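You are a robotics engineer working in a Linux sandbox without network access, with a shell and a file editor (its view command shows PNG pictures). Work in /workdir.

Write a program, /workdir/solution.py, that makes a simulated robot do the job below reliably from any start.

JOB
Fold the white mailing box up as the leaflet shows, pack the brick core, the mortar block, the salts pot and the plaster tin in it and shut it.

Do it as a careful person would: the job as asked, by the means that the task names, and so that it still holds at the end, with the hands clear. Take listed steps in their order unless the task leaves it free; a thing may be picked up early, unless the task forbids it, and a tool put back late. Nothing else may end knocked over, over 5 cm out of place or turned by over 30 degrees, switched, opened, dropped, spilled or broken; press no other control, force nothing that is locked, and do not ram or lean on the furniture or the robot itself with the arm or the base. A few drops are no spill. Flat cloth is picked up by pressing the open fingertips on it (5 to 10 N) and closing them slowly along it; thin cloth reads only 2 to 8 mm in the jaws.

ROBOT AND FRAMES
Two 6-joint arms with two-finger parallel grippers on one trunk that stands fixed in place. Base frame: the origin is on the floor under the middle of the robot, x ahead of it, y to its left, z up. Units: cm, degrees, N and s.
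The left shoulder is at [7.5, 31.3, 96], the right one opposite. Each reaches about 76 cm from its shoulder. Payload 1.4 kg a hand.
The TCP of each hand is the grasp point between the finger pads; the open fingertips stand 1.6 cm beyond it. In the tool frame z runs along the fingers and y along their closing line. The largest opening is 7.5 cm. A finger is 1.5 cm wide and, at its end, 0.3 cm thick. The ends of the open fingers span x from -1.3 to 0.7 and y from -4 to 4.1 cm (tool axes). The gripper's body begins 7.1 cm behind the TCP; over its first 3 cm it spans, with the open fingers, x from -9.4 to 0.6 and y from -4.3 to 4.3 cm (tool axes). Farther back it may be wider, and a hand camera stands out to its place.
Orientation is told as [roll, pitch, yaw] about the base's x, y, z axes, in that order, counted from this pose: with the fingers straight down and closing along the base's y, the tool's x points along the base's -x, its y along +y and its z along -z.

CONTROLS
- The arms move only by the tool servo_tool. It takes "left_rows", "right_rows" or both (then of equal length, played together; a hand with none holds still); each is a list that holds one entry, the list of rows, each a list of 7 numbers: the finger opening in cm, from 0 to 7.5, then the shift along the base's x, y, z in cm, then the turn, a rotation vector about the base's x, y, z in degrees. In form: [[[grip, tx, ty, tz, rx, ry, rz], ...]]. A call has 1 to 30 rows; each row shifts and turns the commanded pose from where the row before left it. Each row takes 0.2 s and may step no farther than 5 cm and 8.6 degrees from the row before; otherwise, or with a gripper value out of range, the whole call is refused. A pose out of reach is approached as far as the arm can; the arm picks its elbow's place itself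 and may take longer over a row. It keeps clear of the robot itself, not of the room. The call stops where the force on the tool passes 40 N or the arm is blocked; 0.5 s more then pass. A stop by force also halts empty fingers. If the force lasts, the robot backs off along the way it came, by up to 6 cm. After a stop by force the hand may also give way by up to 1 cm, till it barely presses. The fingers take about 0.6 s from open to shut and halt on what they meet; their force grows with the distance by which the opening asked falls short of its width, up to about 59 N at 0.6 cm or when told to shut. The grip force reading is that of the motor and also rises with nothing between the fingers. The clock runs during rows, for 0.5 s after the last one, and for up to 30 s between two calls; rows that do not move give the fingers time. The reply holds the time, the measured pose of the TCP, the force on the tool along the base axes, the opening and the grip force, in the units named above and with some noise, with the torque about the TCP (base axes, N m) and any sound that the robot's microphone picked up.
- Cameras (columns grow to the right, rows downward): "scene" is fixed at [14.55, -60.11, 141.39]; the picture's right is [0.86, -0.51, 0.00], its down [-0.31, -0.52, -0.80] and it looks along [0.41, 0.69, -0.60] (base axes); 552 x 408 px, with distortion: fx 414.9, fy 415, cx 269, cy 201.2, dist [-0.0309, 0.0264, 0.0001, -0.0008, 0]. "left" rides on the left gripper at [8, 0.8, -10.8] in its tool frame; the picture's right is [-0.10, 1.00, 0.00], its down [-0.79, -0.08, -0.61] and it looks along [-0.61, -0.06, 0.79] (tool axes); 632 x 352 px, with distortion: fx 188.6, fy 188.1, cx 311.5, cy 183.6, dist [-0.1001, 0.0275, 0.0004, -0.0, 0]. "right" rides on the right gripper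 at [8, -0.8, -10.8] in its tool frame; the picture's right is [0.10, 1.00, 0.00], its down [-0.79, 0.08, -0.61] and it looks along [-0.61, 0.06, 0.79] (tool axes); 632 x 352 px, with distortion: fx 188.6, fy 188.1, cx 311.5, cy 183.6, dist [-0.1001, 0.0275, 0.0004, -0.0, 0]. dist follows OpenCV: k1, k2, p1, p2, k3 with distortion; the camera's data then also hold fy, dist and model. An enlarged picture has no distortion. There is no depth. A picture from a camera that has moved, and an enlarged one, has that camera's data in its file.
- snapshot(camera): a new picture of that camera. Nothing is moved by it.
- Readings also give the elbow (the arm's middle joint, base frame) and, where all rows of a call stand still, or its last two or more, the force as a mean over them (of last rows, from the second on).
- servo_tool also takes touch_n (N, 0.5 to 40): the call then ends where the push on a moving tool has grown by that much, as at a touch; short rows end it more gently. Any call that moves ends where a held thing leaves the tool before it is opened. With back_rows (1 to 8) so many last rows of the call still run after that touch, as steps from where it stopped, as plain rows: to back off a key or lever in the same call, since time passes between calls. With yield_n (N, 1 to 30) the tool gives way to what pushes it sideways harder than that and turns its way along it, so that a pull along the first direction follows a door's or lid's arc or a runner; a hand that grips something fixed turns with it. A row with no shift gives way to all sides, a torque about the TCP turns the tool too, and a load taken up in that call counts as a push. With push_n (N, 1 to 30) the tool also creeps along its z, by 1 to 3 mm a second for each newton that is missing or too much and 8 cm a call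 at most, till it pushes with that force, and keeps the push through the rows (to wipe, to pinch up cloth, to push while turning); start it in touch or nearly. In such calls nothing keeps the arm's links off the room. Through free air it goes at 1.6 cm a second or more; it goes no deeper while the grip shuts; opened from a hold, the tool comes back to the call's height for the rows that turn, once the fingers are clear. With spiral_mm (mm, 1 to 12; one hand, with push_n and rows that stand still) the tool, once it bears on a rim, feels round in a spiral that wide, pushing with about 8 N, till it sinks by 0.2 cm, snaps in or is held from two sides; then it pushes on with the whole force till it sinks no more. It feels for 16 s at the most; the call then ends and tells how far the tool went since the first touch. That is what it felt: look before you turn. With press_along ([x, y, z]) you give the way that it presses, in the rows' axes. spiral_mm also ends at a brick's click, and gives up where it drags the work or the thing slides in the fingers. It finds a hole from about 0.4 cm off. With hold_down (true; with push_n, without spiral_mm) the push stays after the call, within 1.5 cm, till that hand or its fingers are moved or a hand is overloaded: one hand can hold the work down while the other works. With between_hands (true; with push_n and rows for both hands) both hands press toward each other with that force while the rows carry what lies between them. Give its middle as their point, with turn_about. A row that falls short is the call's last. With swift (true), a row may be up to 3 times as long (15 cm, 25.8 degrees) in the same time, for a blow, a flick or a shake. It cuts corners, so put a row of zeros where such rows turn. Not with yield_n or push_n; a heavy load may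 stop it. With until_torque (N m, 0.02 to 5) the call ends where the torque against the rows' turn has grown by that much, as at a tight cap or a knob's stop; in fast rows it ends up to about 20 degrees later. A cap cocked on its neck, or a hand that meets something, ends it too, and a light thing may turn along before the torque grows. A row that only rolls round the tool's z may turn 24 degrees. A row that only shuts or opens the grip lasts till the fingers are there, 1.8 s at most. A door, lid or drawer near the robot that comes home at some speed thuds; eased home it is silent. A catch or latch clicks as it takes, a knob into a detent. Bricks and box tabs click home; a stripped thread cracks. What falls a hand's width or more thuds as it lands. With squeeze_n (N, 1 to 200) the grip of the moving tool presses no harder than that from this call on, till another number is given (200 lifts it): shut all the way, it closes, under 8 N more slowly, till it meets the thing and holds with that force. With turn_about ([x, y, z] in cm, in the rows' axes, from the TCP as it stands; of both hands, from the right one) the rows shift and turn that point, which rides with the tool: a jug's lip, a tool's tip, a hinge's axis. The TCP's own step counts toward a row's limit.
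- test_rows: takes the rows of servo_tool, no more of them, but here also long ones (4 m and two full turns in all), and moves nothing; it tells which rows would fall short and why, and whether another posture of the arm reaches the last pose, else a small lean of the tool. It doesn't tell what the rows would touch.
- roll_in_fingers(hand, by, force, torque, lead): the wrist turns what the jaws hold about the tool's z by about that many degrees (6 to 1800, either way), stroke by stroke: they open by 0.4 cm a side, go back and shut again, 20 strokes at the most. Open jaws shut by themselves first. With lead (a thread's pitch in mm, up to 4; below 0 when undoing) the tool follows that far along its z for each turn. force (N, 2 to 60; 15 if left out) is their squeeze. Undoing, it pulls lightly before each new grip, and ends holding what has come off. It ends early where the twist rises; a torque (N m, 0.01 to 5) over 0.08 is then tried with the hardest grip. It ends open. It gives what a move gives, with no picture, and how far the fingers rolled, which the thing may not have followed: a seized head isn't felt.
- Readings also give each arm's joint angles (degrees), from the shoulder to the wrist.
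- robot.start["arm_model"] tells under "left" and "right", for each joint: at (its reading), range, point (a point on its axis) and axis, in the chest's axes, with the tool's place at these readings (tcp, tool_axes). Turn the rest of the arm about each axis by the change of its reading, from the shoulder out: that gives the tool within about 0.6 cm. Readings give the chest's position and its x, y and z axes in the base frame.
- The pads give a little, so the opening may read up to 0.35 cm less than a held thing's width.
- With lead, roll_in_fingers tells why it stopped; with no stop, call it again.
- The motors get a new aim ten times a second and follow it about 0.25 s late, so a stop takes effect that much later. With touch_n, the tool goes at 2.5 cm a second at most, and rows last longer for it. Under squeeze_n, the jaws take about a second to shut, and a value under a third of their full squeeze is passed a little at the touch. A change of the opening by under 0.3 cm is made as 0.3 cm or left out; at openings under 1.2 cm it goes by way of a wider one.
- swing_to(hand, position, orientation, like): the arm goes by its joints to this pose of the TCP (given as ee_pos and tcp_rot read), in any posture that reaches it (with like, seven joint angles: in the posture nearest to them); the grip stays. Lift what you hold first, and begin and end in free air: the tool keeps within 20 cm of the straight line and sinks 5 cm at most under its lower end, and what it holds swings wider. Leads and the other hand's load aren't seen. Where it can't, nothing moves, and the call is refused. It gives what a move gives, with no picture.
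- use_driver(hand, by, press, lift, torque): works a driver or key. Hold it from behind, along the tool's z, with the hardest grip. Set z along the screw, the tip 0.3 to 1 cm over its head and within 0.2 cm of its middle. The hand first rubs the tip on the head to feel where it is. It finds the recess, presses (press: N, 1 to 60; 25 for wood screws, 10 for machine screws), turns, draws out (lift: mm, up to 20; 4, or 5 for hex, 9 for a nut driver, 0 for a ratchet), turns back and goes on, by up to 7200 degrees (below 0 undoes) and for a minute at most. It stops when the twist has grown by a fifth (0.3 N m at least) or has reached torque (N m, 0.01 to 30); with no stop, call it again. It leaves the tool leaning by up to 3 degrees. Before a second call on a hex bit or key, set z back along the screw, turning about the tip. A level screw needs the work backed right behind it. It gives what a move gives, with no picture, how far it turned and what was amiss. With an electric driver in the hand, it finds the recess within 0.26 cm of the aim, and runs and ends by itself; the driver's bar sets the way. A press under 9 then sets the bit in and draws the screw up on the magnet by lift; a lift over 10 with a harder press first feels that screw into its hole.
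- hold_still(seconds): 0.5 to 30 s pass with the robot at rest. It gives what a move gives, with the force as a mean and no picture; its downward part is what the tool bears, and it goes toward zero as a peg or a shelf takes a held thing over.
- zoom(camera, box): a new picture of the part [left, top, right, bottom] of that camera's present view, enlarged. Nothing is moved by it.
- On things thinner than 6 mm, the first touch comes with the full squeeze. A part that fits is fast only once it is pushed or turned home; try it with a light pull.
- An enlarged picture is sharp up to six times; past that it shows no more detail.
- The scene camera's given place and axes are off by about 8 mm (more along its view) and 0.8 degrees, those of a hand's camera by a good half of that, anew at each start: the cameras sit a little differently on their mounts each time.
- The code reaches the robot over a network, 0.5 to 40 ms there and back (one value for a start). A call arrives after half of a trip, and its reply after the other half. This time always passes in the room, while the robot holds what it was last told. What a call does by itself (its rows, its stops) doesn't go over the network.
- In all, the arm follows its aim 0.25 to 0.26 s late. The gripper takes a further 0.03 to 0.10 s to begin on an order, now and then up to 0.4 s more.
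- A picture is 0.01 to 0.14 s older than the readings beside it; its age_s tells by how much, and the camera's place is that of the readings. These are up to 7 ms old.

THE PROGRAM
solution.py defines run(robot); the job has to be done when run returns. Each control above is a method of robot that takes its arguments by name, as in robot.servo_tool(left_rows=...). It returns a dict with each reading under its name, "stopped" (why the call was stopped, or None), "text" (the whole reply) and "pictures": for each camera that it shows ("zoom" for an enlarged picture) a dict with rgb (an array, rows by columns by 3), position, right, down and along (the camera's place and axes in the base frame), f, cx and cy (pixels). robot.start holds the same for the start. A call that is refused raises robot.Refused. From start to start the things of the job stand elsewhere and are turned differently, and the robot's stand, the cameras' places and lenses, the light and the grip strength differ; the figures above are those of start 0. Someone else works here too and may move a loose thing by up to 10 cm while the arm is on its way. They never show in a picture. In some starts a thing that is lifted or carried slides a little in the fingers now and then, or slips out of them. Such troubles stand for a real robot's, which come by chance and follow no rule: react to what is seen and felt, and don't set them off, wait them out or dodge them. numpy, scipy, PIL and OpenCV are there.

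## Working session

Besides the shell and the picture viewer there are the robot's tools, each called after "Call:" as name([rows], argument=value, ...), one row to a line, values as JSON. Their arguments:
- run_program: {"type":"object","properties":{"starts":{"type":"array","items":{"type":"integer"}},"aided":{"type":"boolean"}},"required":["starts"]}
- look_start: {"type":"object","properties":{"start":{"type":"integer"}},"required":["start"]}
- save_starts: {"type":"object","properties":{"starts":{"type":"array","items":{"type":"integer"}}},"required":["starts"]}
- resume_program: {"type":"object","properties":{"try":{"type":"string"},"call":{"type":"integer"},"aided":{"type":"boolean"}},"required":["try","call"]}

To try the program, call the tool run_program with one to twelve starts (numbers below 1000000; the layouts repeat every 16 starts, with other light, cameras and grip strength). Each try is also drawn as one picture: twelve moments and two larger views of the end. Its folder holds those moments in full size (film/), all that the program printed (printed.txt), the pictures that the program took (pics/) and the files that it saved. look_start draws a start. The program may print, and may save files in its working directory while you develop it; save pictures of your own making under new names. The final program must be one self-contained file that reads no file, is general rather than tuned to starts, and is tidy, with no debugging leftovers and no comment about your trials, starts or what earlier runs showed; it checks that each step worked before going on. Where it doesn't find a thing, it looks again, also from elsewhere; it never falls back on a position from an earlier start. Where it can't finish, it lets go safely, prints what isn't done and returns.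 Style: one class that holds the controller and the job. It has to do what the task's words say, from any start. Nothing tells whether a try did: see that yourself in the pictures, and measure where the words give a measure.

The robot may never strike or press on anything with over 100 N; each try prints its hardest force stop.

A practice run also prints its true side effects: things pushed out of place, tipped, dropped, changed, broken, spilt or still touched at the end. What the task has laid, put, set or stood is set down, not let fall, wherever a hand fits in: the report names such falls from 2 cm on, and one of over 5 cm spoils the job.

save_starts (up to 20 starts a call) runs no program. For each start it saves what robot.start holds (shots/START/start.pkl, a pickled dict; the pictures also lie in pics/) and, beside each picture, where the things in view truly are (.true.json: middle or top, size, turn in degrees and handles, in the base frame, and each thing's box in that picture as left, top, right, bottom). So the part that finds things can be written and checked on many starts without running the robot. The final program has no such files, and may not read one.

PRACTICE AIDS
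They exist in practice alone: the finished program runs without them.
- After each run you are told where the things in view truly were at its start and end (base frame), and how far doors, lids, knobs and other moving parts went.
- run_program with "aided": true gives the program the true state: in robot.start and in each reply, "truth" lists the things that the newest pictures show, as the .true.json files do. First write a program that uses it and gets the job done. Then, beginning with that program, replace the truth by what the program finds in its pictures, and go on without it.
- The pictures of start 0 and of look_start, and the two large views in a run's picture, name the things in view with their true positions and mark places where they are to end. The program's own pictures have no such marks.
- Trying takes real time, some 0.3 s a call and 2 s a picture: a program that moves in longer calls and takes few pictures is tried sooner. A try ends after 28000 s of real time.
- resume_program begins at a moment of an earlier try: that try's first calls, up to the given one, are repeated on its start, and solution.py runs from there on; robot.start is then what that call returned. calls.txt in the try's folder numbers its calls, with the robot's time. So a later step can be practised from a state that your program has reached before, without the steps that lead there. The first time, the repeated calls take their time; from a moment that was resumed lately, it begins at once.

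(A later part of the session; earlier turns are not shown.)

```bash
cd /workdir && cat src/c_see.py
```

```text
    # ------------------------------------------------------------ seeing

    def photograph(self, camera, close=False):
        """A new picture with the arms' readings at that time. A close one of the scene shows only the box."""
        if close and camera == "scene":
            whole = dict(self.robot.start["pictures"]["scene"], camera=camera)
            points = edges_of(self.box)[::4, None] + 4 * np.vstack([np.eye(3), -np.eye(3)])
            pixels = project(whole, *self.camera_pose(whole), points).reshape(-1, 2)
            corners = np.clip([pixels.min(0), pixels.max(0)], 0, whole["rgb"].shape[1::-1])
            picture = self.call("zoom", camera=camera, box=corners.astype(int).ravel().tolist())["pictures"]["zoom"]
        else:
            picture = self.call("snapshot", camera=camera)["pictures"][camera]
        picture = dict(picture, camera=camera, joints={hand: self.read_joints(hand) for hand in HANDS},
                       gaps={hand: self.gap(hand) for hand in HANDS}, shake=0.3)
        if camera in HANDS:
            (eye, view), (at, axis) = stated_pose(picture), self.camera_mount[camera]
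            R = view @ axis.T
            q = arm_joints(camera, eye - R @ at, R)
            picture["joints"][camera] = q - LINK_GIVE * joint_load(camera, q, self.now[camera].force)
            picture["shake"] = 1 + length(self.now[camera].force) / 5
        return self.develop(picture)

    def develop(self, picture):
        """Add the colours against the table's, and a tint: 0 on white card in light or shade, 1 on what is brown."""
        height, width = picture["rgb"].shape[:2]
        lens = np.diag([picture["f"], picture.get("fy", picture["f"]), 1.0])
        lens[:2, 2] = picture["cx"], picture["cy"]
        pixels = vec(*np.meshgrid(np.arange(0, width, COARSE), np.arange(0, height, COARSE))) + (COARSE - 1) / 2
        rays = cv2.undistortPoints(pixels.reshape(-1, 1, 2), lens, np.array(picture.get("dist", np.zeros(5)), float))
        rays = unit(vec(*rays[:, 0].T, 1))
        eye, view = self.camera_pose(picture)
        sights = rays @ view.T
        hidden = self.behind_arms(picture, eye, sights).reshape(pixels.shape[:2])
        rgb = cv2.GaussianBlur(picture["rgb"].astype(np.float32), (0, 0), 0.8)
        rgb[hidden.repeat(COARSE, 0).repeat(COARSE, 1)[:height, :width]] = np.nan
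        colour = np.log(rgb + 3) @ np.array([[1 / 3, 1, 1], [1 / 3, 0, -2], [1 / 3, -1, 1]], np.float32)
        bare = (np.abs(landing(eye, sights)[:, :2] - (52, 0)) < (24, 52)).all(1) & self.on_bare_table(eye, sights)
        table = sample_all(colour, pixels.reshape(-1, 2)[bare & np.isinf(cast(box_frames(self.box), eye, sights))])
        table = table[np.isfinite(table[:, 0])]
        hues = self.table_hues[picture["camera"]]
        if len(table) > 500:
            hues.append(np.median(table[table[:, 1] > np.percentile(table[:, 1], 80) - 0.1, 1:], 0))
        hue = np.median(hues or [(np.nan, np.nan)], 0)
        colour -= (np.median(np.append(table[length(table[:, 1:] - hue) < 0.06, 0], 4.5)), *hue)
        colour[rgb[..., 2] > 245, 1:] = -0.29, -0.02  # what is overexposed counts as white
        tint = np.clip((colour[..., 1] + 0.24) / 0.14, 0, 1)
        return dict(picture, colour=colour, tint=tint, rays=rays, ray_tint=sample(tint, pixels).ravel())

    def camera_pose(self, picture, state=None):
        state = self.state if state is None else state
        camera = picture["camera"]
        if camera == "scene":
            eye, view = stated_pose(picture)
            return eye + state[..., SCENE][..., :3], turn(state[..., SCENE][..., 3:]) @ view
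        errors = state[..., ARM[camera]]
        p, R = self.true_pose(camera, picture["joints"][camera], errors)
        at, axis = self.camera_mount[camera]
        return p + apply(R, at + errors[..., 16:19]), R @ turn(errors[..., 19:22]) @ axis

    def behind_arms(self, picture, eye, rays):
        """Which rays pass through or close by an arm."""
        hidden = np.zeros(rays.shape[:-1], bool)
        for hand in HANDS:
            balls = self.balls(self.true_links(hand, picture["joints"][hand]), picture["gaps"][hand]) - eye
            own = hand == picture["camera"]
            shown = (LINK == 3) & ~CAMERA_BALLS & (FROM_TIP < 12) if own else LINK >= 0
            radius = RADIUS[shown] + (0.7 if own else 1.0 + 0.06 * FROM_TIP[shown])
            along = np.maximum(rays @ balls[shown].T, 0)
            hidden |= (dot(balls[shown], balls[shown]) - along ** 2 < radius ** 2).any(-1)
        return hidden

    def on_bare_table(self, eye, rays):
        """Which rays would meet nothing but the table if the box weren't there."""
        spots = landing(eye, rays)
        return ((spots[..., 0] > self.home[0] - 15) & (np.abs(spots[..., 1]) < 55)
                & ((spots - self.leaflet[1]) @ self.leaflet[0][:, 0] < -1))

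    def outline(self, picture, eye, view, frames, which=slice(None)):
        """Where the picture should show the card against the table, or a brown cut edge."""
        owner = EDGE_OWNER[which]
        points = apply(frames[0][owner], EDGE_POINTS[which]) + frames[1][owner]
        outward, normal = apply(frames[0][owner], EDGE_OUTWARD[which]), frames[0][owner, :, 2]
        sight = unit(points - eye)
        away = unit(np.cross(np.cross(outward, normal), sight))
        away *= np.where(dot(away, outward) < 0, -1, 1)[:, None]
        pixels = project(picture, eye, view, points)
        size = 0.05 / (length(project(picture, eye, view, points + 0.05 * away) - pixels) + 1e-9)
        far = cast(frames, eye, unit(points + times(np.outer((0, -1, 1), 2 * size + 0.25), away) - eye))
        (inside, outside), bare = np.isfinite(far[1:]), self.on_bare_table(eye, sight)
        brown = FLUTED[which] & (dot(outward, sight) < -0.3)
        rise, fall = inside & (brown | bare & ~outside), outside & (brown | bare & ~inside)
        half = HALF * np.abs(dot(away, normal))
        half = np.where(rise & fall, np.maximum(half, 0.8 * size), np.where(brown, half, -half))
        keep = (rise | fall) & (far[0] > length(points - eye) - 0.1) & (size < 0.6)
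        # A face that looks down is lit by the table alone, and as brown as that.
        keep &= np.isfinite(sample(picture["tint"], pixels)) & (normal[:, 2] * np.sign(dot(normal, sight)) < 0.6)
        return Outline(*(part[keep] for part in (points, away, size, owner, rise * 1.0, fall * 1.0, half)))

    @staticmethod
    def contrast(picture, eye, view, edge, marks, span):
        """How clearly the tint changes as the outline says, at these distances from it."""
        at = marks + np.stack([-edge.half - span, -edge.half + span, edge.half - span, edge.half + span])[..., None]
        probes = edge.points[:, None] + times(at, edge.away[:, None])
        tint = sample(picture["tint"], project(picture, eye, view, probes))
        rise, fall = np.array([edge.rise, edge.fall])[..., None] / (edge.rise + edge.fall)[:, None]
        return np.nan_to_num(rise * (tint[1] - tint[0]) + fall * (tint[2] - tint[3]))

    def edge_rows(self, picture, state, jolt, shrink):
        """Find the outline near where the state puts it: offsets, their slopes in the state, reach, panels."""
        steps = np.vstack([state, state + 1e-3 * np.eye(len(state))[:BOX.start]])
        eyes, views = self.camera_pose(picture, steps)
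        spins = np.vstack([np.radians(rotvec(views[1:] @ views[0].T)) / 1e-3, np.zeros((3, 3)), np.radians(np.eye(3))])
        shifts = np.vstack([(eyes[1:] - eyes[0]) / 1e-3, np.eye(3), np.zeros((3, 3))])
        eye, view = eyes[0] + jolt[:3], turn(jolt[3:]) @ views[0]
        frames = box_frames(state[BOX])
        points, away, size, owner, *_ = edge = self.outline(picture, eye, view, frames)
        by_camera = -(away @ shifts.T + np.cross(points - eye, away) @ spins.T)
        hinges = apply(frames[0], np.array([[*p.hinge, 0] for p in PANELS.values()])) + frames[1]
        folds = apply(frames[0], np.cross([[*p.outward, 0] for p in PANELS.values()], UP))
        whole = turn(UP, state[BOX][5])
        by_pose = np.radians(np.cross(points - state[BOX][:3], away) @ whole)
        by_crease = np.radians(dot(np.cross(folds, points[:, None] - hinges), away[:, None])) * MOVES[owner]
        slopes = np.hstack([by_camera[:, :-6], away, by_pose, by_crease, by_camera[:, -6:]])
        doubt = np.sqrt(dot(slopes[:, :-6] @ self.spread, slopes[:, :-6]) + slopes[:, -6:] ** 2 @ shake(picture) ** 2)
        reach = np.maximum(np.minimum(2.5 * doubt / size, 36) * shrink, 3)
        marks = np.linspace(-1, 1, 49) * (reach * size)[:, None]
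        contrast = self.contrast(picture, eye, view, edge, marks, np.maximum(0.8, reach / 20) * size)
        best = (contrast * np.exp(-0.5 * np.linspace(-1, 1, 49) ** 2)).argmax(1)
        rows = np.arange(len(best))
        found = (contrast[rows, best] > 0.18) & (best > 0) & (best < 48)
        return marks[rows, best], slopes, reach, size, found, owner

    def fit(self, pictures):
        """Refine the whole state on the card's outline."""
        count = len(self.state)
        size_all = count + 6 * len(pictures)
        prior = np.zeros((size_all, size_all))
        prior[:count, :count] = np.linalg.inv(self.spread)
        prior[count:, count:] = np.diag(np.concatenate([shake(picture) for picture in pictures]) ** -2.0)
        change = np.zeros(size_all)
        for shrink in (1, 1, 0.7, 0.5, 0.35, 0.25, 0.15, 0.1, 0, 0):
            parts = []
            for i, picture in enumerate(pictures):
                own = slice(count + 6 * i, count + 6 * i + 6)
                offset, slopes, *rest = self.edge_rows(picture, self.state + change[:count], change[own], shrink)
                wide = np.zeros((len(offset), size_all))
                wide[:, :count], wide[:, own] = slopes[:, :count], slopes[:, count:]
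                parts.append((offset, wide, *rest))
            offset, slopes, reach, size, found, owner = (np.concatenate(part) for part in zip(*parts))
            noise = np.hypot(reach * size / 5, 0.05)
            step = np.zeros(size_all)
            for _ in range(5):
                weight = found / (1 + ((offset - slopes @ step) / noise) ** 2) / (2.5 * noise) ** 2
                known = prior + slopes.T @ (slopes * weight[:, None])
                step = np.linalg.solve(known, slopes.T @ (weight * offset) - prior @ change)
            change += step
        matched = found & (np.abs(offset - slopes @ step) < 1.2 * size + 0.1)
        hits, misses = (np.bincount(owner[which], minlength=len(NAMES)) for which in (matched, ~matched))
        return Belief(self.state + change[:count], np.linalg.inv(known)[:count, :count], hits, misses)

    def match(self, views, pivot, ranges, count):
        """The shift and turn with which some weighted points pick up the most of their pictures' maps."""
        poses = [self.camera_pose(picture) for picture, *_ in views]

        def cost(a):
            R, offset = slid(pivot, vec(a["x"], a["y"], 0), a["turn"])
            return -sum(np.nan_to_num(sample(image, project(picture, *pose, points @ inverse(R) + offset[:, None])))
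                        @ weights for (picture, image, points, weights), pose in zip(views, poses))

        worst, best = self.search(cost, dict(zip(("x", "y", "turn"), ranges)), count, 7, [(0, 0, 0)], 0.02)
        return -worst, vec(best["x"], best["y"], 0), best["turn"]

    def locate(self, pictures, shift, heading, count):
        """Find the box within these bounds of where it was, by the contrast across its silhouette."""
        views, depths = [], np.array([-3, -1, 1, 3]) * (0.25 + shift / 25)
        for picture in pictures:
            edge = self.outline(picture, *self.camera_pose(picture), box_frames(self.box))
            rim = np.flatnonzero((edge.rise > edge.fall) & (edge.size < 0.3))[::5]
            points = edge.points[rim, None] + times(depths, edge.away[rim, None])
            views.append((picture, picture["tint"] - 0.5, points.reshape(-1, 3), np.tile(np.sign(depths), len(rim))))
        score, shift, angle = self.match(views, self.box, [(-shift, shift)] * 2 + [(-heading, heading)], count)
        self.box[POSE] += *shift[:2], angle
        return score

    def scan(self, pictures, options):
        """Of these settings of some creases, the one at which the card covers what is white and shows its cut edges."""
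        moving = np.any([moved_by(name) for name in options[0]], 0)
        states = [box_frames(self.folded(**angles)) for angles in options]
        swept = np.concatenate([edges_of(self.folded(**angles))[moving[EDGE_OWNER]] for angles in options[::4]])
        middle = (swept.min(0) + swept.max(0)) / 2
        scores = np.zeros(len(options))
        for picture in pictures:
            eye, view = self.camera_pose(picture)
            rays, tint = picture["rays"] @ view.T, picture["ray_tint"]
            keep = np.isfinite(tint) & (length(np.cross(middle - eye, rays)) < length(swept - middle).max() + 1)
            keep[keep] = np.isinf(cast(states[0], eye, rays[keep], np.flatnonzero(~moving)))
            area = (COARSE * length(middle - eye) / picture["f"]) ** 2 * picture["rays"][:, 2] ** 3
            gain = (area * ((1 - tint) * self.on_bare_table(eye, rays) - tint))[keep]
            for i, frames in enumerate(states):
                scores[i] += gain @ np.isfinite(cast(frames, eye, rays[keep], np.flatnonzero(moving)))
                edge = self.outline(picture, eye, view, frames, FLUTED)
                clear = self.contrast(picture, eye, view, edge, np.array([-0.15, 0, 0.15]), 1.2 * edge.size).max(1)
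                scores[i] += (np.minimum(clear, 0.6) - 0.2) @ (edge.rise * edge.fall) * 2
        return options[scores.argmax()]

    @staticmethod
    def whiteness(picture):
        bright, warm, _ = np.moveaxis(picture["colour"], -1, 0)
        return np.clip(4 * bright - 1, 0, 1) * np.clip(-10 * warm - 0.5, 0, 1) - 0.5

    def find_card(self, picture):
        """Find the flat card anywhere on the table. Tells whether it was found."""
        points = grid(np.arange(-18, 19, 2.0), np.arange(-22, 36, 2.0), TABLE)
        views = [(picture, self.whiteness(picture), points, np.where(panel_at(points) < 0, -1.0, 1.0))]
        _, shift, heading = max((self.match(views, TABLE * UP, [(25, 65), (-20, 20), (first, first + 60)], 200)
                                 for first in range(-180, 180, 60)), key=lambda found: found[0])
        for index, value, doubt in ((0, shift[0], 1.5), (1, shift[1], 1.5), (5, heading, 3)):
            self.expect(index, value, doubt)
        self.home = self.box[:3].copy()
        fit = self.fit([picture])
        self.note("card", fit.hits.sum(), fit.misses.sum())
        if fit.hits.sum() < max(120, 2.5 * fit.misses.sum()):
            return False
        self.state, self.spread = fit[:2]
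        self.home = self.box[:3].copy()
        return True

    def find_leaflet(self, picture):
        """Find the leaflet on its stand behind the card. Tells whether it was found."""
        slope, top = unit(np.array(LEAFLET) * (1, 0, 1)), np.hypot(*LEAFLET[::2])
        plan = grid(np.linspace(-1, 1, 9), np.linspace(-1, 1, 9))
        plan = plan[np.abs(plan).max(1) == 1]
        depths = np.array([-3, -1, -0.4, 0.4, 1, 3])
        points = plan * (LEAFLET[1], top / 2) + times(depths[:, None], np.trunc(plan))
        points = times(points[..., 0], Y) + times(points[..., 1] + top / 2, slope) + TABLE * UP
        views = [(picture, self.whiteness(picture), points.reshape(-1, 3), -np.sign(depths).repeat(len(plan)))]
        ranges = [(self.box[0] + 15, self.box[0] + 42), (-25, 25), (-25, 25)]
        score, shift, heading = self.match(views, TABLE * UP, ranges, 600)
        self.note("leaflet", score)
        if score < 40:
            return False
        self.leaflet = turn(UP, heading), shift + TABLE * UP
        return True

    def find_sample(self, picture, name, middle=(48, 0), reach=(30, 56)):
        """Find a sample near a point by its top's colour and the contrast at its rims. Tells whether it was found."""
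        (width, height), around = SIZES[name], np.arange(7.5, 360, 15)
        facing = np.round(around / 90) * 90 if name in SQUARE else around
        eye, view = self.camera_pose(picture)

        def colour(points):
            return sample_all(picture["colour"], project(picture, eye, view, points))

        def cost(a, span=0.2):
            top, heading = vec(a["x"], a["y"], TABLE + height), a["heading"][:, None]
            normal = vec(cos(heading + facing), sin(heading + facing), 0)
            spokes = times(width / 2 / cos(around - facing), vec(cos(heading + around), sin(heading + around), 0))
            rims = top[:, None] + spokes - times(np.array([0, height])[:, None, None], UP)
            probe = times(np.maximum(span, 1.2 * length(top - eye) / picture["f"])[:, None], normal)
            step = np.tanh(np.nan_to_num(length((colour(rims + probe) - colour(rims - probe)) / (0.4, 0.2, 0.15))))
            near = dot(normal, rims[1] - eye) < 0
            sharp = np.where(near, (step[0] + step[1]) / 2, step[0]).mean(1)
            leeway = 0.35 * np.abs(COLOURS[name]) + (0.2, 0.04, 0.03)
            wrong = (colour(top[:, None] + 0.72 * spokes) - COLOURS[name]) / leeway
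            alike = np.nan_to_num(np.exp(-dot(wrong, wrong) / 2)).mean(1)
            open_view = cast(box_frames(self.box), eye, unit(top - eye)) > length(top - eye)
            possible = (self.leaflet_room(top) > 1) & (self.doubled() | (panel_at(self.on_floor(top)) < 0))
            return -sharp * np.minimum(2 * alike, 0.7 + 0.3 * alike) * open_view * possible

        ranges = {"x": middle[0] + np.array([-1, 1]) * reach[0], "y": middle[1] + np.array([-1, 1]) * reach[1],
                  "heading": (-50, 50)}
        seeds = grid(np.arange(*ranges["x"], 1.2), np.arange(*ranges["y"], 1.2), 0)
        best = seeds[cost(dict(zip(ranges, seeds.T)), 0.8).argmin()]
        ranges.update(x=(best[0] - 2, best[0] + 2), y=(best[1] - 2, best[1] + 2))
        worst, best = self.search(cost, ranges, 200, 6, finest=0.1)
        self.note("sample", name, picture["camera"], -worst, best)
        if worst > -0.5:
            return False
        self.places[name], self.headings[name] = vec(best["x"], best["y"], TABLE + height / 2), best["heading"]
        return True

    def doubt(self, shift=0.0, heading=0.0, **creases):
        """Admit that the box may have slid, turned or folded."""
        for index, amount in [(0, shift), (1, shift), (5, heading)] + [(CREASE[n], a) for n, a in creases.items()]:
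            self.spread[BOX.start + index, BOX.start + index] += amount ** 2

    def expect(self, index, value, doubt):
        """Set one value of the box's state anew, given by its index or its crease's name."""
        i = BOX.start + CREASE.get(index, index)
        self.state[i] = value
        self.spread[i, :] = self.spread[:, i] = 0
        self.spread[i, i] = doubt ** 2

    def interpret(self, pictures, guesses):
        """The belief that explains the pictures best, starting from guesses at some creases, the likeliest first."""
        prior = self.state.copy(), self.spread.copy()

        def consider(angles, doubt, pose=None, moved=False):
            self.state, self.spread = prior[0].copy(), prior[1].copy()
            for name, angle in angles.items():
                self.expect(name, angle, doubt * (2 if "ear" in name and angle < 0 else 1))
            if pose is not None:
                self.box[POSE] = pose
                self.doubt(0.7, 2)
            if moved:
                self.locate(pictures, 13, 30, 400)
                self.locate(pictures, 2, 6, 150)
            return self.fit(pictures)

        def better(old, new):
            return max(old, new, key=lambda fit: 0.3 * fit.hits.sum() - fit.misses.sum() + 10 * (fit is old))

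        best = consider(guesses[0], 3)
        for guess in guesses:
            unseen = "inner" in guess and best.hits[moved_by("inner")].sum() < 25
            if unseen or any(amiss(best, moved_by(name), 0.3) for name in guess):
                best = better(best, consider(guess, 8))
        for guess in guesses:
            if amiss(best, CARD, 0.6):
                best = better(best, consider(guess, 5, prior[0][BOX][POSE], True))
        for name in NAMES:
            # An open lid isn't missed in the outline of a shut box, so it is always looked for.
            if name in guesses[0] and name != "top" and (name == "lid" or amiss(best, moved_by(name), 0.5)):
                self.state = best.state.copy()
                options = [{name: angle} for angle in range(0 if PANELS[name].parent == "base" else -42, 140, 6)]
                if name == "lid":
                    options = [dict(back=back, lid=lid) for back, lid in grid(range(8, 90, 16), range(0, 95, 13))]
                found = {other: self.angle(other) for other in guesses[0]} | self.scan(pictures, options)
                best = better(best, consider(found, 8 if name == "lid" else 5, self.box[POSE]))
        self.state, self.spread = prior
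        return best

    def look(self, cameras=CAMERAS):
        """Refine the state before a move. If the pictures don't fit, look for the box with all cameras."""
        pictures = [self.photograph(camera, True) for camera in cameras]
        belief, pose = self.fit(pictures), self.box[POSE]
        if amiss(belief, CARD, 0.6):
            pictures += [self.photograph(camera) for camera in CAMERAS if camera not in cameras]
            belief = self.interpret(pictures, [{}])
        self.adopt(belief)
        if (np.abs(self.box[POSE] - pose) > (2, 2, 7)).any():
            raise Setback("the box isn't where it was")

    def adopt(self, belief):
        if not amiss(belief, CARD, 1.5):
            self.state, self.spread = belief[:2]

    def check(self, angles=(), shares=(1, 0.5, 0), others=()):
        """See how far the creases have gone towards these angles. The first of them has to be seen well."""
        angles = dict(angles)
        if self.clicks >= 2:
            angles, others = {name: angle for name, angle in angles.items() if name not in LOCKED}, ()
            for name, angle in LOCKED.items():
                self.expect(name, angle, 0.7)
        guesses = [{name: share * angle + (1 - share) * self.angle(name) for name, angle in angles.items()}
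                   for share in (shares if angles else (0,))] + list(others)
        main = moved_by(next(iter(angles), "base"))
        flat = box_frames(self.box)[0][:, 2, 2] > 0.995
        self.doubt(**{NAMES[k]: 0.5 if flat[k] else 2 for k in CARD[1:] if self.clicks < 2 or NAMES[k] not in LOCKED})
        for attempt in range(4):
            if attempt:
                self.peer(main, attempt)
            self.doubt(0.5, 2)
            belief = self.interpret([self.photograph(camera, True) for camera in CAMERAS], guesses)
            self.adopt(belief)
            self.note("seen", belief, main)
            if belief.hits[main].sum() >= 15 and not amiss(belief, main, 0.6) and not amiss(belief, CARD, 0.7):
                return
        if amiss(belief, CARD, 1.5):
            raise Unfinished("the box can't be made out")

    @contextmanager
    def folding(self, *others, **angles):
        """After a move, whether it went well or not, check whether some creases have gone to these angles or others."""
        shares = 1, 0.5, 0
        try:
            yield
        except Setback as setback:
            self.note("setback", setback)
            self.trouble = str(setback)
            self.let_go()
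            shares = shares[::-1]
        self.check(angles, shares, others)
```

```bash
cd /workdir && cat src/d_ways.py
```

```text
    # ------------------------------------------------------------ families of hand paths

    def angle(self, name):
        return self.box[CREASE[name]]

    def on_card(self, name, u, v, box=None):
        R, origin = box_frames(self.box if box is None else box)
        return origin[NAMES.index(name)] + apply(R[NAMES.index(name)], vec(u, v, HALF))

    def hinge(self, name, box=None):
        """A crease's middle, its direction, and the panel's outward and inner directions at any angle."""
        box = (self.box if box is None else box).copy()
        box[CREASE[name]] = 0
        R, origin = (part[NAMES.index(name)] for part in box_frames(box))
        out, up = R @ (*PANELS[name].outward, 0), R[:, 2]
        return (origin + R @ (*PANELS[name].hinge, 0), np.cross(up, out),
                lambda a: times(cos(a), out) + times(sin(a), up),
                lambda a: times(cos(a), up) - times(sin(a), out))

    def pressing(self, us, vs, force, brace=(0, 0)):
        """Press the box's floor down on the table with the open fingertips, braced against a push along it."""
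        def build(a):
            R = turn(UP, a["heading"]) @ DOWN @ turn(Y, a["lean"])
            p = self.on_card("base", a["u"], a["v"]) - TIP * R[..., 2] + times(0.65 * np.abs(R[..., 2, 0]), UP)
            back = unit(2 * UP - R[..., 2])
            ways = [Way(p + 7.5 * back, R, 6.0), Way(p + 0.8 * back, R, 6.0, step=2, touch=("base",)),
                    Way(p, R, 6.0, times(a["effort"], push), step=0.6, touch=("base",))]
            return ways, (a["lean"] / 70) ** 2 + 8 * (1 - a["effort"])

        push = turn(UP, self.box[5]) @ (*brace, -force)
        return build, dict(u=us, v=vs, heading=(-180, 180), lean=(-45, 28), effort=(0.8, 1))

    def dragging(self, stages):
        """Take the flat card through these states with the open fingertips. It goes two thirds as far as they do."""
        press, ranges = self.pressing((-3, 3), (1, 7), 5.5)

        def build(a):
            (hover, close, down), dislike = press(dict(a, effort=1))
            boxes = stages()
            shifts = [1.5 * (box[:3] - boxes[0][:3]) for box in boxes[1:]]
            pull = down.force + 2.5 * unit(shifts[-1])
            ways = [down._replace(p=down.p + shift, force=pull, step=1, box=box)
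                    for shift, box in zip(shifts, boxes[1:])]
            ways += [way._replace(p=way.p + shifts[-1], box=boxes[-1])
                     for way in (down, close._replace(step=0.5), hover)]
            return [hover, close, down] + ways, dislike

        return build, {name: span for name, span in ranges.items() if name != "effort"}

    def chain(self, name):
        """The widths of the panels from a wall's crease to its free edge, and their slopes against the first."""
        if name == "front":
            return np.array([5.48, 0.63, 5.32]), np.cumsum([0, self.angle("top"), self.angle("inner")])
        return np.array([5.47]), np.zeros(1)

    def prying(self, side, push):
        """Lift a wall off the table by the friction of one fingertip against its edge."""
        def build(a):
            middle, along, out, inner = self.hinge(side)

            def way(t, beyond=0.0, rise=0.0, lifting=0.0, share=0.0, **more):
                aim = 84 + 0.6 * t
                facing = pointing(out(aim), inner(aim), a["slant"])
                p = middle + times(a["place"], along) + (5.47 + beyond) * out(t)
                p = p + times(0.65 * np.abs(sin(a["slant"])) - HALF + 0.03 + rise, inner(t))
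                return Way(p - apply(facing, (0, -2, TIP)), flipped(facing, a["flip"]), 4,
                           lifting * inner(t) - push * share * out(t), **more)

            ways = [way(0, 0.6, 5), way(0, 0.6, 0.7, step=2), way(0, 0.6, 0, -5, step=0.3),
                    way(0, 0.6, 0, -5, 0.6), way(0, 0, 0, -3, 1, step=0.25)]
            ways += [way(t, 0, 0, 4.5 * min(t / 15, 1), np.interp(t, (25, 45), (1, 0.7)), step=0.8,
                         box=self.folded(**{side: t}), touch=NAMES) for t in np.linspace(0, 50, 7)[1:]]
            ways += [ways[-1]._replace(p=ways[-1].p + 1.0 * out(50), force=NONE)]
            ways += [ways[-1]._replace(p=ways[-1].p + 2 * out(50) + 3 * UP, step=2)]
            return ways, (a["slant"] / 24) ** 2 + (a["place"] / 12) ** 2

        return build, dict(place=(-4.5, 4.5), slant=(-29, 29), flip=(-1, 1))

    def pushing(self, name, places, angle, moment, deep=2.0, last_depth=2.0):
        """Fold a raised wall on: the shut fingers lift its edge and then slide down behind it."""
        def build(a):
            middle, along, out, inner = self.hinge(name)
            first, (spans, bends) = self.angle(name), self.chain(name)
            radius, ahead = length(spans @ out(bends)), atan(spans @ sin(bends), spans @ cos(bends))
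            flat = np.abs(cos(a["spin"]))
            ways = []
            plain = min(angle, 135)
            for t in [*np.linspace(first, plain, 3 + int((plain - first) / 10)), *np.arange(angle, plain, -4)[::-1]]:
                chord, slope = t + ahead, t + bends[-1]
                aim = 90 - a["lean"] + a["follow"] * (t - first) / (angle - first)
                R = pointing(out(aim), inner(aim), a["slant"]) @ turn(UP, a["spin"])
                steep = aim + 10 * flat - slope
                lowest = 0.65 * np.abs(R[..., 2, 0]) + 0.3 * np.abs(R[..., 2, 1])
                room = np.clip(radius * sin(min(first + ahead, 60)) - 0.5, 0.6, deep)
                depth = np.interp(steep, (-5, 25), (last_depth, room))
                depth = np.minimum(depth, radius * sin(min(chord, 60)) - 0.1 - lowest)
                touching = np.maximum(aim, slope)
                proud = 0.65 * np.abs(dot(R[..., 0], inner(touching))) + 0.3 * np.abs(dot(R[..., 1], inner(touching)))
                tip = middle + times(a["place"], along) + radius * out(chord) - times(depth, out(touching))
                tip = tip - times(HALF + proud + 0.12 * depth * flat * (steep > 5), inner(touching))
                bite = np.tan(np.radians(np.clip(steep - 25, 0, 60)))
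                bite = bite + np.interp(t, (55, 85, 135, 152), (0, 0.15, 0.25, 0.2))
                lever = radius - depth * (steep < 0)
                force = times(moment * np.interp(t, (45, 90, 135, 155), (1, 0.72, 0.72, 3.2)) / lever,
                              inner(chord) - times(bite, out(chord)))
                riding = {n: -3 * max(t - 136, 0) for n in NAMES if "ear" in n and PANELS[n].parent == name and t > 135}
                ways.append(Way(tip - TIP * R[..., 2], R, 0, force, step=0.7, box=self.folded(**{name: t}, **riding),
                                touch=(name, "top", "inner")[:len(spans)], loose=times(steep < 5, out(slope))))
            clear = ways[0]._replace(p=ways[0].p + 1.0 * out(0), force=NONE, step=2)
            hover = clear._replace(p=clear.p - 5 * clear.R[..., 2], touch=())
            ways = [hover, clear, ways[0]._replace(force=NONE)] + ways
            sprung = max(0.55 * angle, first)
            back = min(ways[3:], key=lambda way: abs(way.box[CREASE[name]] - sprung))
            ways.append(back._replace(p=back.p - 0.7 * inner(sprung) + 0.7 * UP, force=NONE, step=1))
            ways.append(ways[-1]._replace(p=ways[-1].p + 5 * UP, step=2.5))
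            heel = dot(apply(R, (-0.7, 0, -0.7)), inner(angle))
            return ways, ((a["slant"] / 70) ** 2 + ((a["lean"] - 25) / 45) ** 2 + ((aim - 100) / 70) ** 2
                          + ((a["place"] - np.mean(places)) / 15) ** 2 + (angle > 120) * unease(-8 * (heel + 0.35)))

        return build, dict(place=places, slant=(-45, 45), spin=(-10, 190), lean=(-10, 35), follow=(-20, 50))

    def gripping(self, name, us, vs, headings, stages, force=NONE, wide=4.0, spare=()):
        """Pinch a panel and take it through these states of the box. The heading is the fingers' on the flat card."""
        def build(a):
            boxes = stages()
            z = vec(cos(a["heading"]), sin(a["heading"]), 0)
            y = times(np.sign(a["flip"] + 1e-9), UP)
            grasp, at = axes(np.cross(y, z), y, z), vec(a["u"], a["v"], 0) - TIP * z

            def way(box, gap, back=0.0, **more):
                R, origin = (part[NAMES.index(name)] for part in box_frames(box))
                return Way(origin + apply(R, at - back * z), R @ grasp, gap, box=box, touch=(name,) + spare, **more)

            ways = [way(boxes[0], wide, 6.5), way(boxes[0], wide, step=1.5), way(boxes[0], 0, step=1)]
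            ways += [way(box, 0, force=force, step=1.5) for box in boxes[1:]]
            ways += [way(boxes[-1], 0), way(boxes[-1], 2.5, step=1), way(boxes[-1], 2.5, 6.5, step=2)]
            return ways, ((a["heading"] - np.mean(headings)) / 70) ** 2 + ((a["u"] - np.mean(us)) / 10) ** 2

        return build, dict(u=us, v=vs, heading=headings, flip=(-1, 1))

    def handling(self, stages, force=NONE):
        """Take the tray through these states by its double wall."""
        return self.gripping("front", (-5, 5), (-10.2, -10.2), (55, 125), stages, force, spare=("top", "inner"))

    def towing(self, side, stages):
        """Take the box through these states by a side wall."""
        s = PANELS[side].outward[0]
        return self.gripping(side, (13.2 * s, 13.2 * s), (-4, 4), (55 + 90 * s, 125 + 90 * s), stages)

    def clamping(self):
        """Hold the tray down by its double wall."""
        build, ranges = self.handling(lambda: [self.box] * 2, -8 * UP)

        def hold(a):
            ways, dislike = build(a)
            return ways[:4], dislike

        return hold, ranges

    def tipped(self, crease, angle):
        """States of the box as a crease is bent by tipping the tray up about it and setting it down again."""
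        def state(by, bent):
            box = self.folded(**{crease: max(by, bent)})
            box[3] -= by * PANELS[crease].outward[1]
            box[:3] += self.hinge(crease)[0] - self.hinge(crease, box)[0]
            return box

        return ([state(t, self.angle(crease)) for t in np.linspace(0, angle, 9)]
                + [state(t, 0.55 * angle) for t in np.linspace(angle, 0, 5)[1:]])

    def bowing(self, side):
        """Tip the tray forward by the front end of a side wall."""
        s = PANELS[side].outward[0]
        return self.gripping(side, sorted((12.0 * s, 12.4 * s)), (-5.5, -4), sorted((90 + 75 * s, 90 + 135 * s)),
                             lambda: self.tipped("front", 56), -11 * UP)

    def winging(self, name, raised, angle=160):
        """Roll a wing over on to the lid, which is held higher by so much."""
        def stages():
            first, back, flap = max(self.angle(name), 25), self.angle("back"), self.angle("flap")
            boxes = [self.folded(**{name: first})]
            boxes += [self.folded(back=back + raised, flap=flap + min(0, 120 - t), **{name: t})
                      for t in [*np.linspace(first, angle, 6), 120, 94]]
            return boxes + [self.folded(back=back + 4, **{name: 94})]

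        s = PANELS[name].outward[0]
        return self.gripping(name, sorted((13.6 * s, 13.9 * s)), (23.4, 23.9), (-125 - 15 * s, -55 - 15 * s), stages,
                             wide=6.5, spare=("flap", "lid"))

    def flapping(self, raised, angle=113):
        """Bend the flap only so far that it will still press against the front wall from inside."""
        def stages():
            back = self.angle("back")
            first, last = self.box, self.folded(back=back + raised, flap=angle)
            return [first + t * (last - first) for t in np.linspace(0, 1, 7)] + [
                self.folded(back=back + by, flap=t) for by, t in ((raised, 85), (9, 69), (-1, 67))]

        return self.gripping("flap", (-6, 6), (30, 30.4), (-145, -35), stages)

    def viewing(self, hand, target, heights, shunned=()):
        """Hold the camera over a point, with the wrist unlike it was before."""
        def build(a):
            R = turn(vec(a["about x"], a["about y"], 0)) @ turn(UP, a["heading"]) @ DOWN
            p = target + vec(a["x"], a["y"] * np.sign(MOUNT[hand][1]), a["z"])
            at, axis = self.camera_mount[hand]
            facing = dot(apply(R, unit(axis[:, 2] - 0.25 * axis[:, 1])), unit(target - p - apply(R, at)))
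            joints = arm_joints(hand, p, R)
            alike = sum(np.exp(-length((joints[..., 3:] - wrist) / (25, 25, 60)) ** 2 / 2) for wrist in shunned)
            return [Way(p, R, self.now[hand].gap)], alike + 3 * (1 - facing) + np.maximum(42 - joints[..., 2], 0) / 10

        return build, {"x": (-14, 6), "y": (-5, 16), "z": heights, "about x": (-35, 35), "about y": (-35, 35),
                       "heading": (-180, 180)}

    def carrying(self, name, spot):
        """Take a sample from where it is and set it down on this spot of the box's floor."""
        place, heading = self.places[name], self.headings[name]

        def build(a):
            askew = ((a["heading"] - heading + 45) % 90 - 45) * (name in SQUARE)
            wide = SIZES[name][0] * (cos(askew) + np.abs(sin(askew))) + 1.4
            R = turn(UP, a["heading"]) @ DOWN @ turn(Y, a["lean"])
            turned = turn(UP, a["turn"]) @ R
            take = np.append(place[:2], TABLE + 2.0) + 0 * R[..., 2]
            at = vec(spot[0] + a["u"], spot[1] + a["v"])
            put = self.on_card("base", at[..., 0], at[..., 1]) + 2.0 * UP
            ways = [Way(take + 4 * UP - 3 * R[..., 2], R, OPEN), Way(take, R, OPEN, step=1.5, touch=(name,)),
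                    Way(take, R, 0, touch=(name,)), Way(take + 3 * UP, R, 0, step=1.5, touch=(name,))]
            ways = [way._replace(fixed=True) for way in ways]
            ways += [Way(put + 7 * UP, turned, 0), Way(put + 1 * UP, turned, wide, step=1.5),
                     Way(put, turned, wide, -3 * UP, step=0.5), Way(put + 8 * UP, turned, wide, step=2)]
            crowded = sum(unease(3 * (length(at - other) - 5.2)) for other in self.packed.values())
            return ways, (crowded + (a["lean"] / 50) ** 2 + (a["turn"] / 300) ** 2 + (askew / 15) ** 2
                          + (a["u"] ** 2 + a["v"] ** 2) / 4)

        return build, dict(heading=(-180, 180), lean=(-50, 35), turn=(-150, 150), u=(-0.6, 0.6), v=(-0.4, 0.8))

    def rocking(self, a):
        """The fingers astride the top of the double wall, pinching it and rocked inwards, and raised clear of it."""
        middle, along, out, inner = self.hinge("front")
        tip = middle + times(a["place"], along) + 3.7 * out(90) + 0.3 * inner(90)

        def way(aim, gap, rise=0.0, **more):
            R = pointing(out(aim), inner(aim), a["slant"])
            return Way(tip + rise * UP - TIP * R[..., 2], flipped(R, a["flip"]), gap,
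                       box=self.folded(front=90, top=84, inner=96), touch=DOUBLE_WALL, **more)

        return [way(90, 1.3, step=0.8), way(120, 0, force=-10 * UP, step=0.5, alone=True), way(90, 3, 5, step=2)]

    def seating(self):
        """Take hold of a double wall whose tabs aren't home."""
        def build(a):
            astride, rocked, clear = self.rocking(a)
            ways = [clear, astride._replace(gap=2.2), astride, rocked, clear]
            return ways, (a["slant"] / 30) ** 2 + (a["place"] / 6) ** 2

        return build, dict(place=(-4, 4), slant=(-25, 25), flip=(-1, 1))

    def swinging(self, ear, angle):
        """Pinch an ear from above and swing it in about its upright crease."""
        def stages():
            first = self.angle(ear)
            return [self.box] + [self.folded(**{ear: t, side: 89}) for t in [*np.linspace(first, angle, 8), 120, 88]]

        def build(a):
            ways, dislike = pinch(a)
            # Fingers whose broad side is towards the crease lean away from it, or they would wedge against the wall.
            return ways, dislike + (a["flip"] * s * end < 0) * unease(-20 * end * sin(a["heading"]) - 0.7)

        side = PANELS[ear].parent
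        s, end = PANELS[side].outward[0], PANELS[ear].outward[1]
        pinch, ranges = self.gripping(ear, (13.4 * s, 13.4 * s), sorted((11.1 * end, 11.7 * end)),
                                      (55 + 90 * s, 125 + 90 * s), stages, wide=5.0, spare=(side,))
        return build, ranges

    def rolling(self):
        """Tip the inner wall over with one finger and squeeze it home against the other, right down at the floor."""
        def build(a):
            middle, along, out, inner = self.hinge("front")
            first, bent = self.angle("front"), self.angle("top") + self.angle("inner")
            foot = middle + times(a["place"], along)

            def way(tip, finger, aim, gap, force, front, top, t):
                facing = pointing(out(aim), inner(aim), a["slant"])
                return Way(tip - apply(facing, (0, finger * gap / 2, TIP)), flipped(facing, a["flip"]), gap, force,
                           step=0.6, box=self.folded(front=front, top=top, inner=t - top), touch=DOUBLE_WALL)

            # A wall that already overhangs the ears is first stood up from behind, or it would drag them along.
            overhangs = bent > 80
            if overhangs:
                stages = (first, 57, OPEN, 0.5), (first / 2 + 44, 60, OPEN, 2), (89, 65, 6.2, 3.5)
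                ways = [way(foot + 3.9 * out(front) - 0.25 * inner(front), -1, aim, gap, force * inner(front), front,
                            self.angle("top"), bent) for front, aim, gap, force in stages]
                clear = ways[0]._replace(p=ways[0].p - 0.7 * inner(first), force=NONE, step=2)
                hover, stages = clear.p + 6 * out(first), [(89, bent + 4, 3)]
            else:
                ways, stages = [], [(first, bent, 0.5), (first / 2 + 43, bent + 2, 1)]
            stages += [stage for stage in ROLL_STAGES if stage[1] > bent + 5]
            for front, t, force in stages:
                top = min(0.8 * t, 85)
                crest = foot + 5.48 * out(front) + 0.63 * out(front + top)
                reach = np.interp(t, (112, 145, 157, 180), (3.8, 5.2, 5.3, 4.9))
                tip = crest + reach * out(front + t) - (HALF + 0.3 * max(cos(t), 0)) * inner(front + t)
                slack = np.interp(t, (120, 160), (0.3 if overhangs else 1.0, 0))
                tip = tip + times(0.65 * np.abs(sin(a["slant"])) * sin(min(t, 90)), UP)
                lean = np.interp(t, (0, 80), (1, 0)) * (a["lean"] - 24)
                lean = lean + np.interp(t, (80, 122, 132, 157), (24, 22, 19, 0))
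                gap = 0.9 + reach * sin(t) + slack if overhangs or t > 115 else OPEN
                ways.append(way(tip, 1, 90 - lean, gap, force * inner(min(front + t + 13 * (t > 75), 197)),
                                front, top, t))
            if not overhangs:
                clear = ways[0]._replace(p=ways[0].p + 2.5 * out(0), force=NONE, step=2)
                hover = clear.p + 4 * UP
            ways = [clear._replace(p=hover, touch=()), clear] + ways + self.rocking(a)
            return ways, (a["slant"] / 28) ** 2 + ((a["lean"] - 25) / 40) ** 2 + (a["place"] / 10) ** 2

        return build, dict(place=(-5, 5), slant=(-30, 30), flip=(-1, 1), lean=(10, 35))

    def shutting_stages(self):
        """States of the box as the lid is swept over (9), the flap tucked in (8) and the lid pressed home (3)."""
        back, lid, flap = map(self.angle, ("back", "lid", "flap"))
        stages = [(t, lid, flap) for t in np.linspace(back, 90, 5)]
        stages += [(90, t, flap) for t in (*np.linspace(lid, 60, 5)[1:], 60, 60, 60)]
        stages += [(90, *stage) for stage in ((60, flap + 15), (59, 100), (60, 116), (69, 114), (77, 110))]
        stages += [(90, 80, 96), (90, 86, 92), (90, 91, 90)]
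        return [self.folded(back=back, lid=lid, flap=flap) for back, lid, flap in stages]

    def closing(self):
        """Sweep the lid over with one finger and press it home, while the other finger backs the box."""
        def build(a):
            boxes = self.shutting_stages()
            along, out, inner = self.hinge("back")[1:]
            first = self.angle("back") + self.angle("lid")
            # A lid whose crease is bent already is pushed lower down, or it would come over before the back wall.
            bent = self.angle("lid") > 10
            start = 10.5 if bent else np.clip((19.8 * sin(min(first, 60)) - 1) / 0.85, 1, 5)
            ways = []
            for i, box in enumerate(boxes):
                t = box[CREASE["back"]] + box[CREASE["lid"]]
                depth = np.interp(t, (first, first + 25), (0, -0.8)) + np.interp(i, (4, 7), (start, 9.6))
                aim = np.interp(i, (6, 8, 9, 10, 14, 19), (52, 74, 74, 52, 52, 64))
                aim = aim + np.interp(t, (30, 70), (1, 0)) * (38 - a["lean"])
                aim = np.minimum(aim, t - 38) if bent else aim
                facing = pointing(out(aim), inner(aim), a["slant"])
                touching = np.maximum(t, aim + 11)
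                tip = self.on_card("lid", a["place"], 27.46, box) - HALF * inner(t) - times(depth, out(touching))
                proud = 0.65 * np.abs(sin(a["slant"])) * sin(touching - aim) + 0.3 * np.abs(cos(touching - aim))
                tip = tip - times(HALF + proud, inner(touching))
                behind = (self.on_card("back", 0, 12, box) - tip) @ out(0) + 0.35 + 0.4 * np.abs(sin(a["slant"]))
                gap = 0 if i < 9 else OPEN if i < 11 else behind / sin(aim)
                ways.append(Way(tip - apply(facing, vec(0, gap / 2, TIP)), flipped(facing, a["flip"]), gap,
                                np.interp(t, (90, 135, 152, 168, 181), (1.2, 2, 2.5, 4.5, 9)) * inner(t)
                                - np.interp(i, (11, 14, 17, 19), (0, 2, 2, 0)) * out(0), step=1,
                                box=box, touch=("lid", "flap", "back", "back ear+", "back ear-")))
            clear = ways[0]._replace(p=ways[0].p + 1.5 * out(0), force=NONE, step=2)
            ways = [clear._replace(p=clear.p - 7 * clear.R[..., 2]), clear, ways[0]._replace(force=NONE)] + ways
            ways.append(ways[-1]._replace(p=ways[-1].p + 1 * UP + 0.7 * out(0), force=NONE, step=0.25))
            ways.append(ways[-1]._replace(p=ways[-1].p + 6 * UP + 5 * out(0), step=2))
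            return ways, (a["slant"] / 40) ** 2 + ((a["lean"] - 45) / 30) ** 2 + (a["place"] / 5) ** 2

        return build, dict(place=(-4, 4), slant=(-30, 30), flip=(-1, 1), lean=(35, 55))

    def tucking(self):
        """Keep the box from sliding while its lid is swept over, then push the flap in behind the front wall."""
        def build(a):
            boxes = self.shutting_stages()
            middle, along, out, inner = self.hinge("front")
            aim = a["aim"]
            R = flipped(pointing(out(aim), inner(aim), a["slant"]), a["flip"])
            aside = self.on_card("base", a["place"], 0) - self.on_card("base", 0, 0)

            def against(point, normal, box, room=0.0, force=NONE, **more):
                proud = np.abs(normal @ R) @ (0.65, 0.3, 0)
                return Way(point + times(2 * HALF + proud + room, normal) - TIP * R[..., 2], R, 0, force,
                           box=box, touch=DOUBLE_WALL + ("flap",), **more)

            def on_flap(box, *more):
                trailing = box.copy()
                trailing[CREASE["lid"]] -= np.clip(box[CREASE["back"]] + box[CREASE["lid"]] - 150, 0, 4)
                root, low = (self.on_card("flap", 0, v, trailing) for v in (27.46, 30.5))
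                share = np.clip((root[2] - TABLE - 6.9) / (root[2] - low[2]), 0.2, 1)
                normal = -box_frames(trailing)[0][NAMES.index("flap")][:, 2]
                return against(root + share * (low - root) + aside, normal, box, *more, step=0.6)

            wall = self.on_card("front", a["place"], -9.7)
            ways = [against(wall + 6 * UP, out(0), None, 2), against(wall, out(0), None, 1.5, step=2)]
            ways += [against(wall, out(0), box, step=0.4) for box in boxes[:1] + boxes[:9]]
            ways += [against(wall + 4 * UP, out(0), boxes[9], 3.5, step=2), on_flap(boxes[10], 1.5), on_flap(boxes[11])]
            ways += [on_flap(box, 0, -force * out(0)) for box, force in zip(boxes[12:18], (1.5, 3, 3.5, 3.5, 3.5, 2))]
            ways += [against(wall + 6 * UP, out(0), box, room, step=1) for box, room in zip(boxes[18:], (1.5, 3))]
            ways += [ways[-1], ways[-1]._replace(p=ways[-1].p + 3 * UP, step=2)]
            return ways, (a["place"] / 4) ** 2 + (a["slant"] / 60) ** 2 + ((aim - 63) / 15) ** 2

        return build, dict(place=(-3, 3), aim=(55, 68), slant=(-40, 40), flip=(-1, 1))
```

```bash
cd /workdir && ls runs/075_start138/ runs/075_start138/film; ls runs/075_start138/pics | tail -80 | tr '\n' ' '; sed -n '700,730p' runs/075_start138/calls.txt | cut -c1-200; awk '/^== 13 /,/^== 19 /' runs/075_start138/log.txt | grep -v "^   \." | cut -c1-220
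```

```text
runs/075_start138/:
calls.txt
film
film.png
log.txt
looks.pkl
pics
printed.txt
rec.pkl
solution.py
state1.pkl
state10.pkl
state11.pkl
state12.pkl
state13.pkl
state14.pkl
state15.pkl
state16.pkl
state17.pkl
state18.pkl
state19.pkl
state2.pkl
state20.pkl
state21.pkl
state22.pkl
state23.pkl
state24.pkl
state25.pkl
state26.pkl
state27.pkl
state28.pkl
state3.pkl
state4.pkl
state5.pkl
state6.pkl
state7.pkl
state8.pkl
state9.pkl

runs/075_start138/film:
00_0s.png
01_38s.png
02_94s.png
03_148s.png
04_256s.png
05_396s.png
06_626s.png
07_816s.png
08_1047s.png
09_1232s.png
10_1528s.png
11_1861s.png
715_right.json 715_right.png 718_zoom.json 718_zoom.png 719_left.json 719_left.png 720_right.json 720_right.png 781_zoom.json 781_zoom.png 782_left.json 782_left.png 783_right.json 783_right.png 786_zoom.json 786_zoom.png 787_left.json 787_left.png 788_right.json 788_right.png 805_zoom.json 805_zoom.png 806_left.json 806_left.png 807_right.json 807_right.png 810_zoom.json 810_zoom.png 811_left.json 811_left.png 812_right.json 812_right.png 816_zoom.json 816_zoom.png 817_left.json 817_left.png 818_right.json 818_right.png 863_zoom.json 863_zoom.png 864_left.json 864_left.png 865_right.json 865_right.png 868_zoom.json 868_zoom.png 869_left.json 869_left.png 871_right.json 871_right.png 888_zoom.json 888_zoom.png 889_left.json 889_left.png 890_right.json 890_right.png 893_zoom.json 893_zoom.png 894_left.json 894_left.png 895_right.json 895_right.png 898_zoom.json 898_zoom.png 899_left.json 899_left.png 900_right.json 900_right.png 949_zoom.json 949_zoom.png 950_left.json 950_left.png 951_right.json 951_right.png 954_zoom.json 954_zoom.png 955_left.json 955_left.png 956_right.json 956_right.png 700 1294.0 s servo_tool
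701 1295.0 s servo_tool
702 1296.0 s servo_tool
703 1296.8 s servo_tool
704 1297.5 s servo_tool
705 1298.4 s servo_tool
706 1299.2 s servo_tool
707 1299.9 s servo_tool
708 1301.1 s servo_tool
709 1301.8 s servo_tool
710 1302.6 s servo_tool
711 1303.9 s servo_tool
712 1304.7 s servo_tool
713 1305.5 s servo_tool
714 1306.4 s servo_tool
715 1307.2 s servo_tool
716 1307.9 s servo_tool
717 1309.2 s servo_tool
718 1310.1 s servo_tool
719 1311.1 s servo_tool
720 1312.0 s servo_tool
721 1312.8 s servo_tool
722 1321.3 s hold_still
723 1323.6 s servo_tool
724 1324.8 s servo_tool
725 1324.8 s zoom
726 1324.9 s snapshot
727 1324.9 s snapshot
728 1336.3 s servo_tool
729 1337.6 s servo_tool
730 1337.7 s zoom
== 13 fold_wing wing- call 523 t=958 cpu=181
 c523 plan 18.0 l{u:-14 v:24 heading:-64 flip:0.13} r{u:-5.3 v:-1 heading:67 lean:-0.34 effort:1}
 c523 else 1.9 l{u:-14 v:24 heading:-84 flip:0.8} r{u:-2.2 v:-2.3 heading:126 lean:-12 effort:0.97} SLIDE{x:5 y:-8.6 turn:-16}
 c523 plan 0.1 r{u:-0.64 v:-10 heading:77 flip:1}
 c540 seen 544-112 all 544-112 
 c540 then 1.2 l{u:-14 v:24 heading:-85 flip:0.99} r{u:-1.6 v:-2.1 heading:108 lean:-8.9 effort:0.99}
 c564 seen 38-9 all 425-78 w-=95 
== 14 fold_flap flap call 564 t=1056 cpu=254
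 c564 plan 0.4 l{u:0.36 v:30 heading:-57 flip:-0.14} r{u:-0.42 v:-10 heading:77 flip:0.89}
 c591 seen 20-0 all 679-65 flap=69 
== 15 pack brick core call 591 t=1114 cpu=268
 c591 plan 0.9 l{heading:-53 lean:-35 turn:47 u:-0.31 v:0.11}
 c594 sample brick core left 0.82 31.6,34.9,14 true 31.4,35.0,-139
 c609 seen 358-34 all 358-34 
== 16 pack mortar block call 609 t=1150 cpu=276
 c609 plan 1.8 l{heading:45 lean:-18 turn:-71 u:0.45 v:0.21}
 c611 sample mortar block left 0.84 44.0,46.8,47 true 43.9,46.7,-43
 c626 seen 408-47 all 408-47 
== 17 pack salts pot call 626 t=1180 cpu=284
 c626 plan 0.6 r{heading:-80 lean:-21 turn:135 u:-0.11 v:-0.0041}
 c629 sample salts pot right 0.79 47.5,-22.6,11 true 47.5,-22.6,-111
 c643 seen 622-55 all 622-55 
== 18 pack plaster tin call 643 t=1211 cpu=290
 c643 plan 1.7 r{heading:49 lean:-30 turn:-45 u:0.11 v:0.21}
 c645 sample plaster tin right 0.8 31.0,-33.3,49 true 31.1,-33.2,142
 c660 seen 602-48 all 602-48 
== 19 shut lid call 660 t=1239 cpu=295
```

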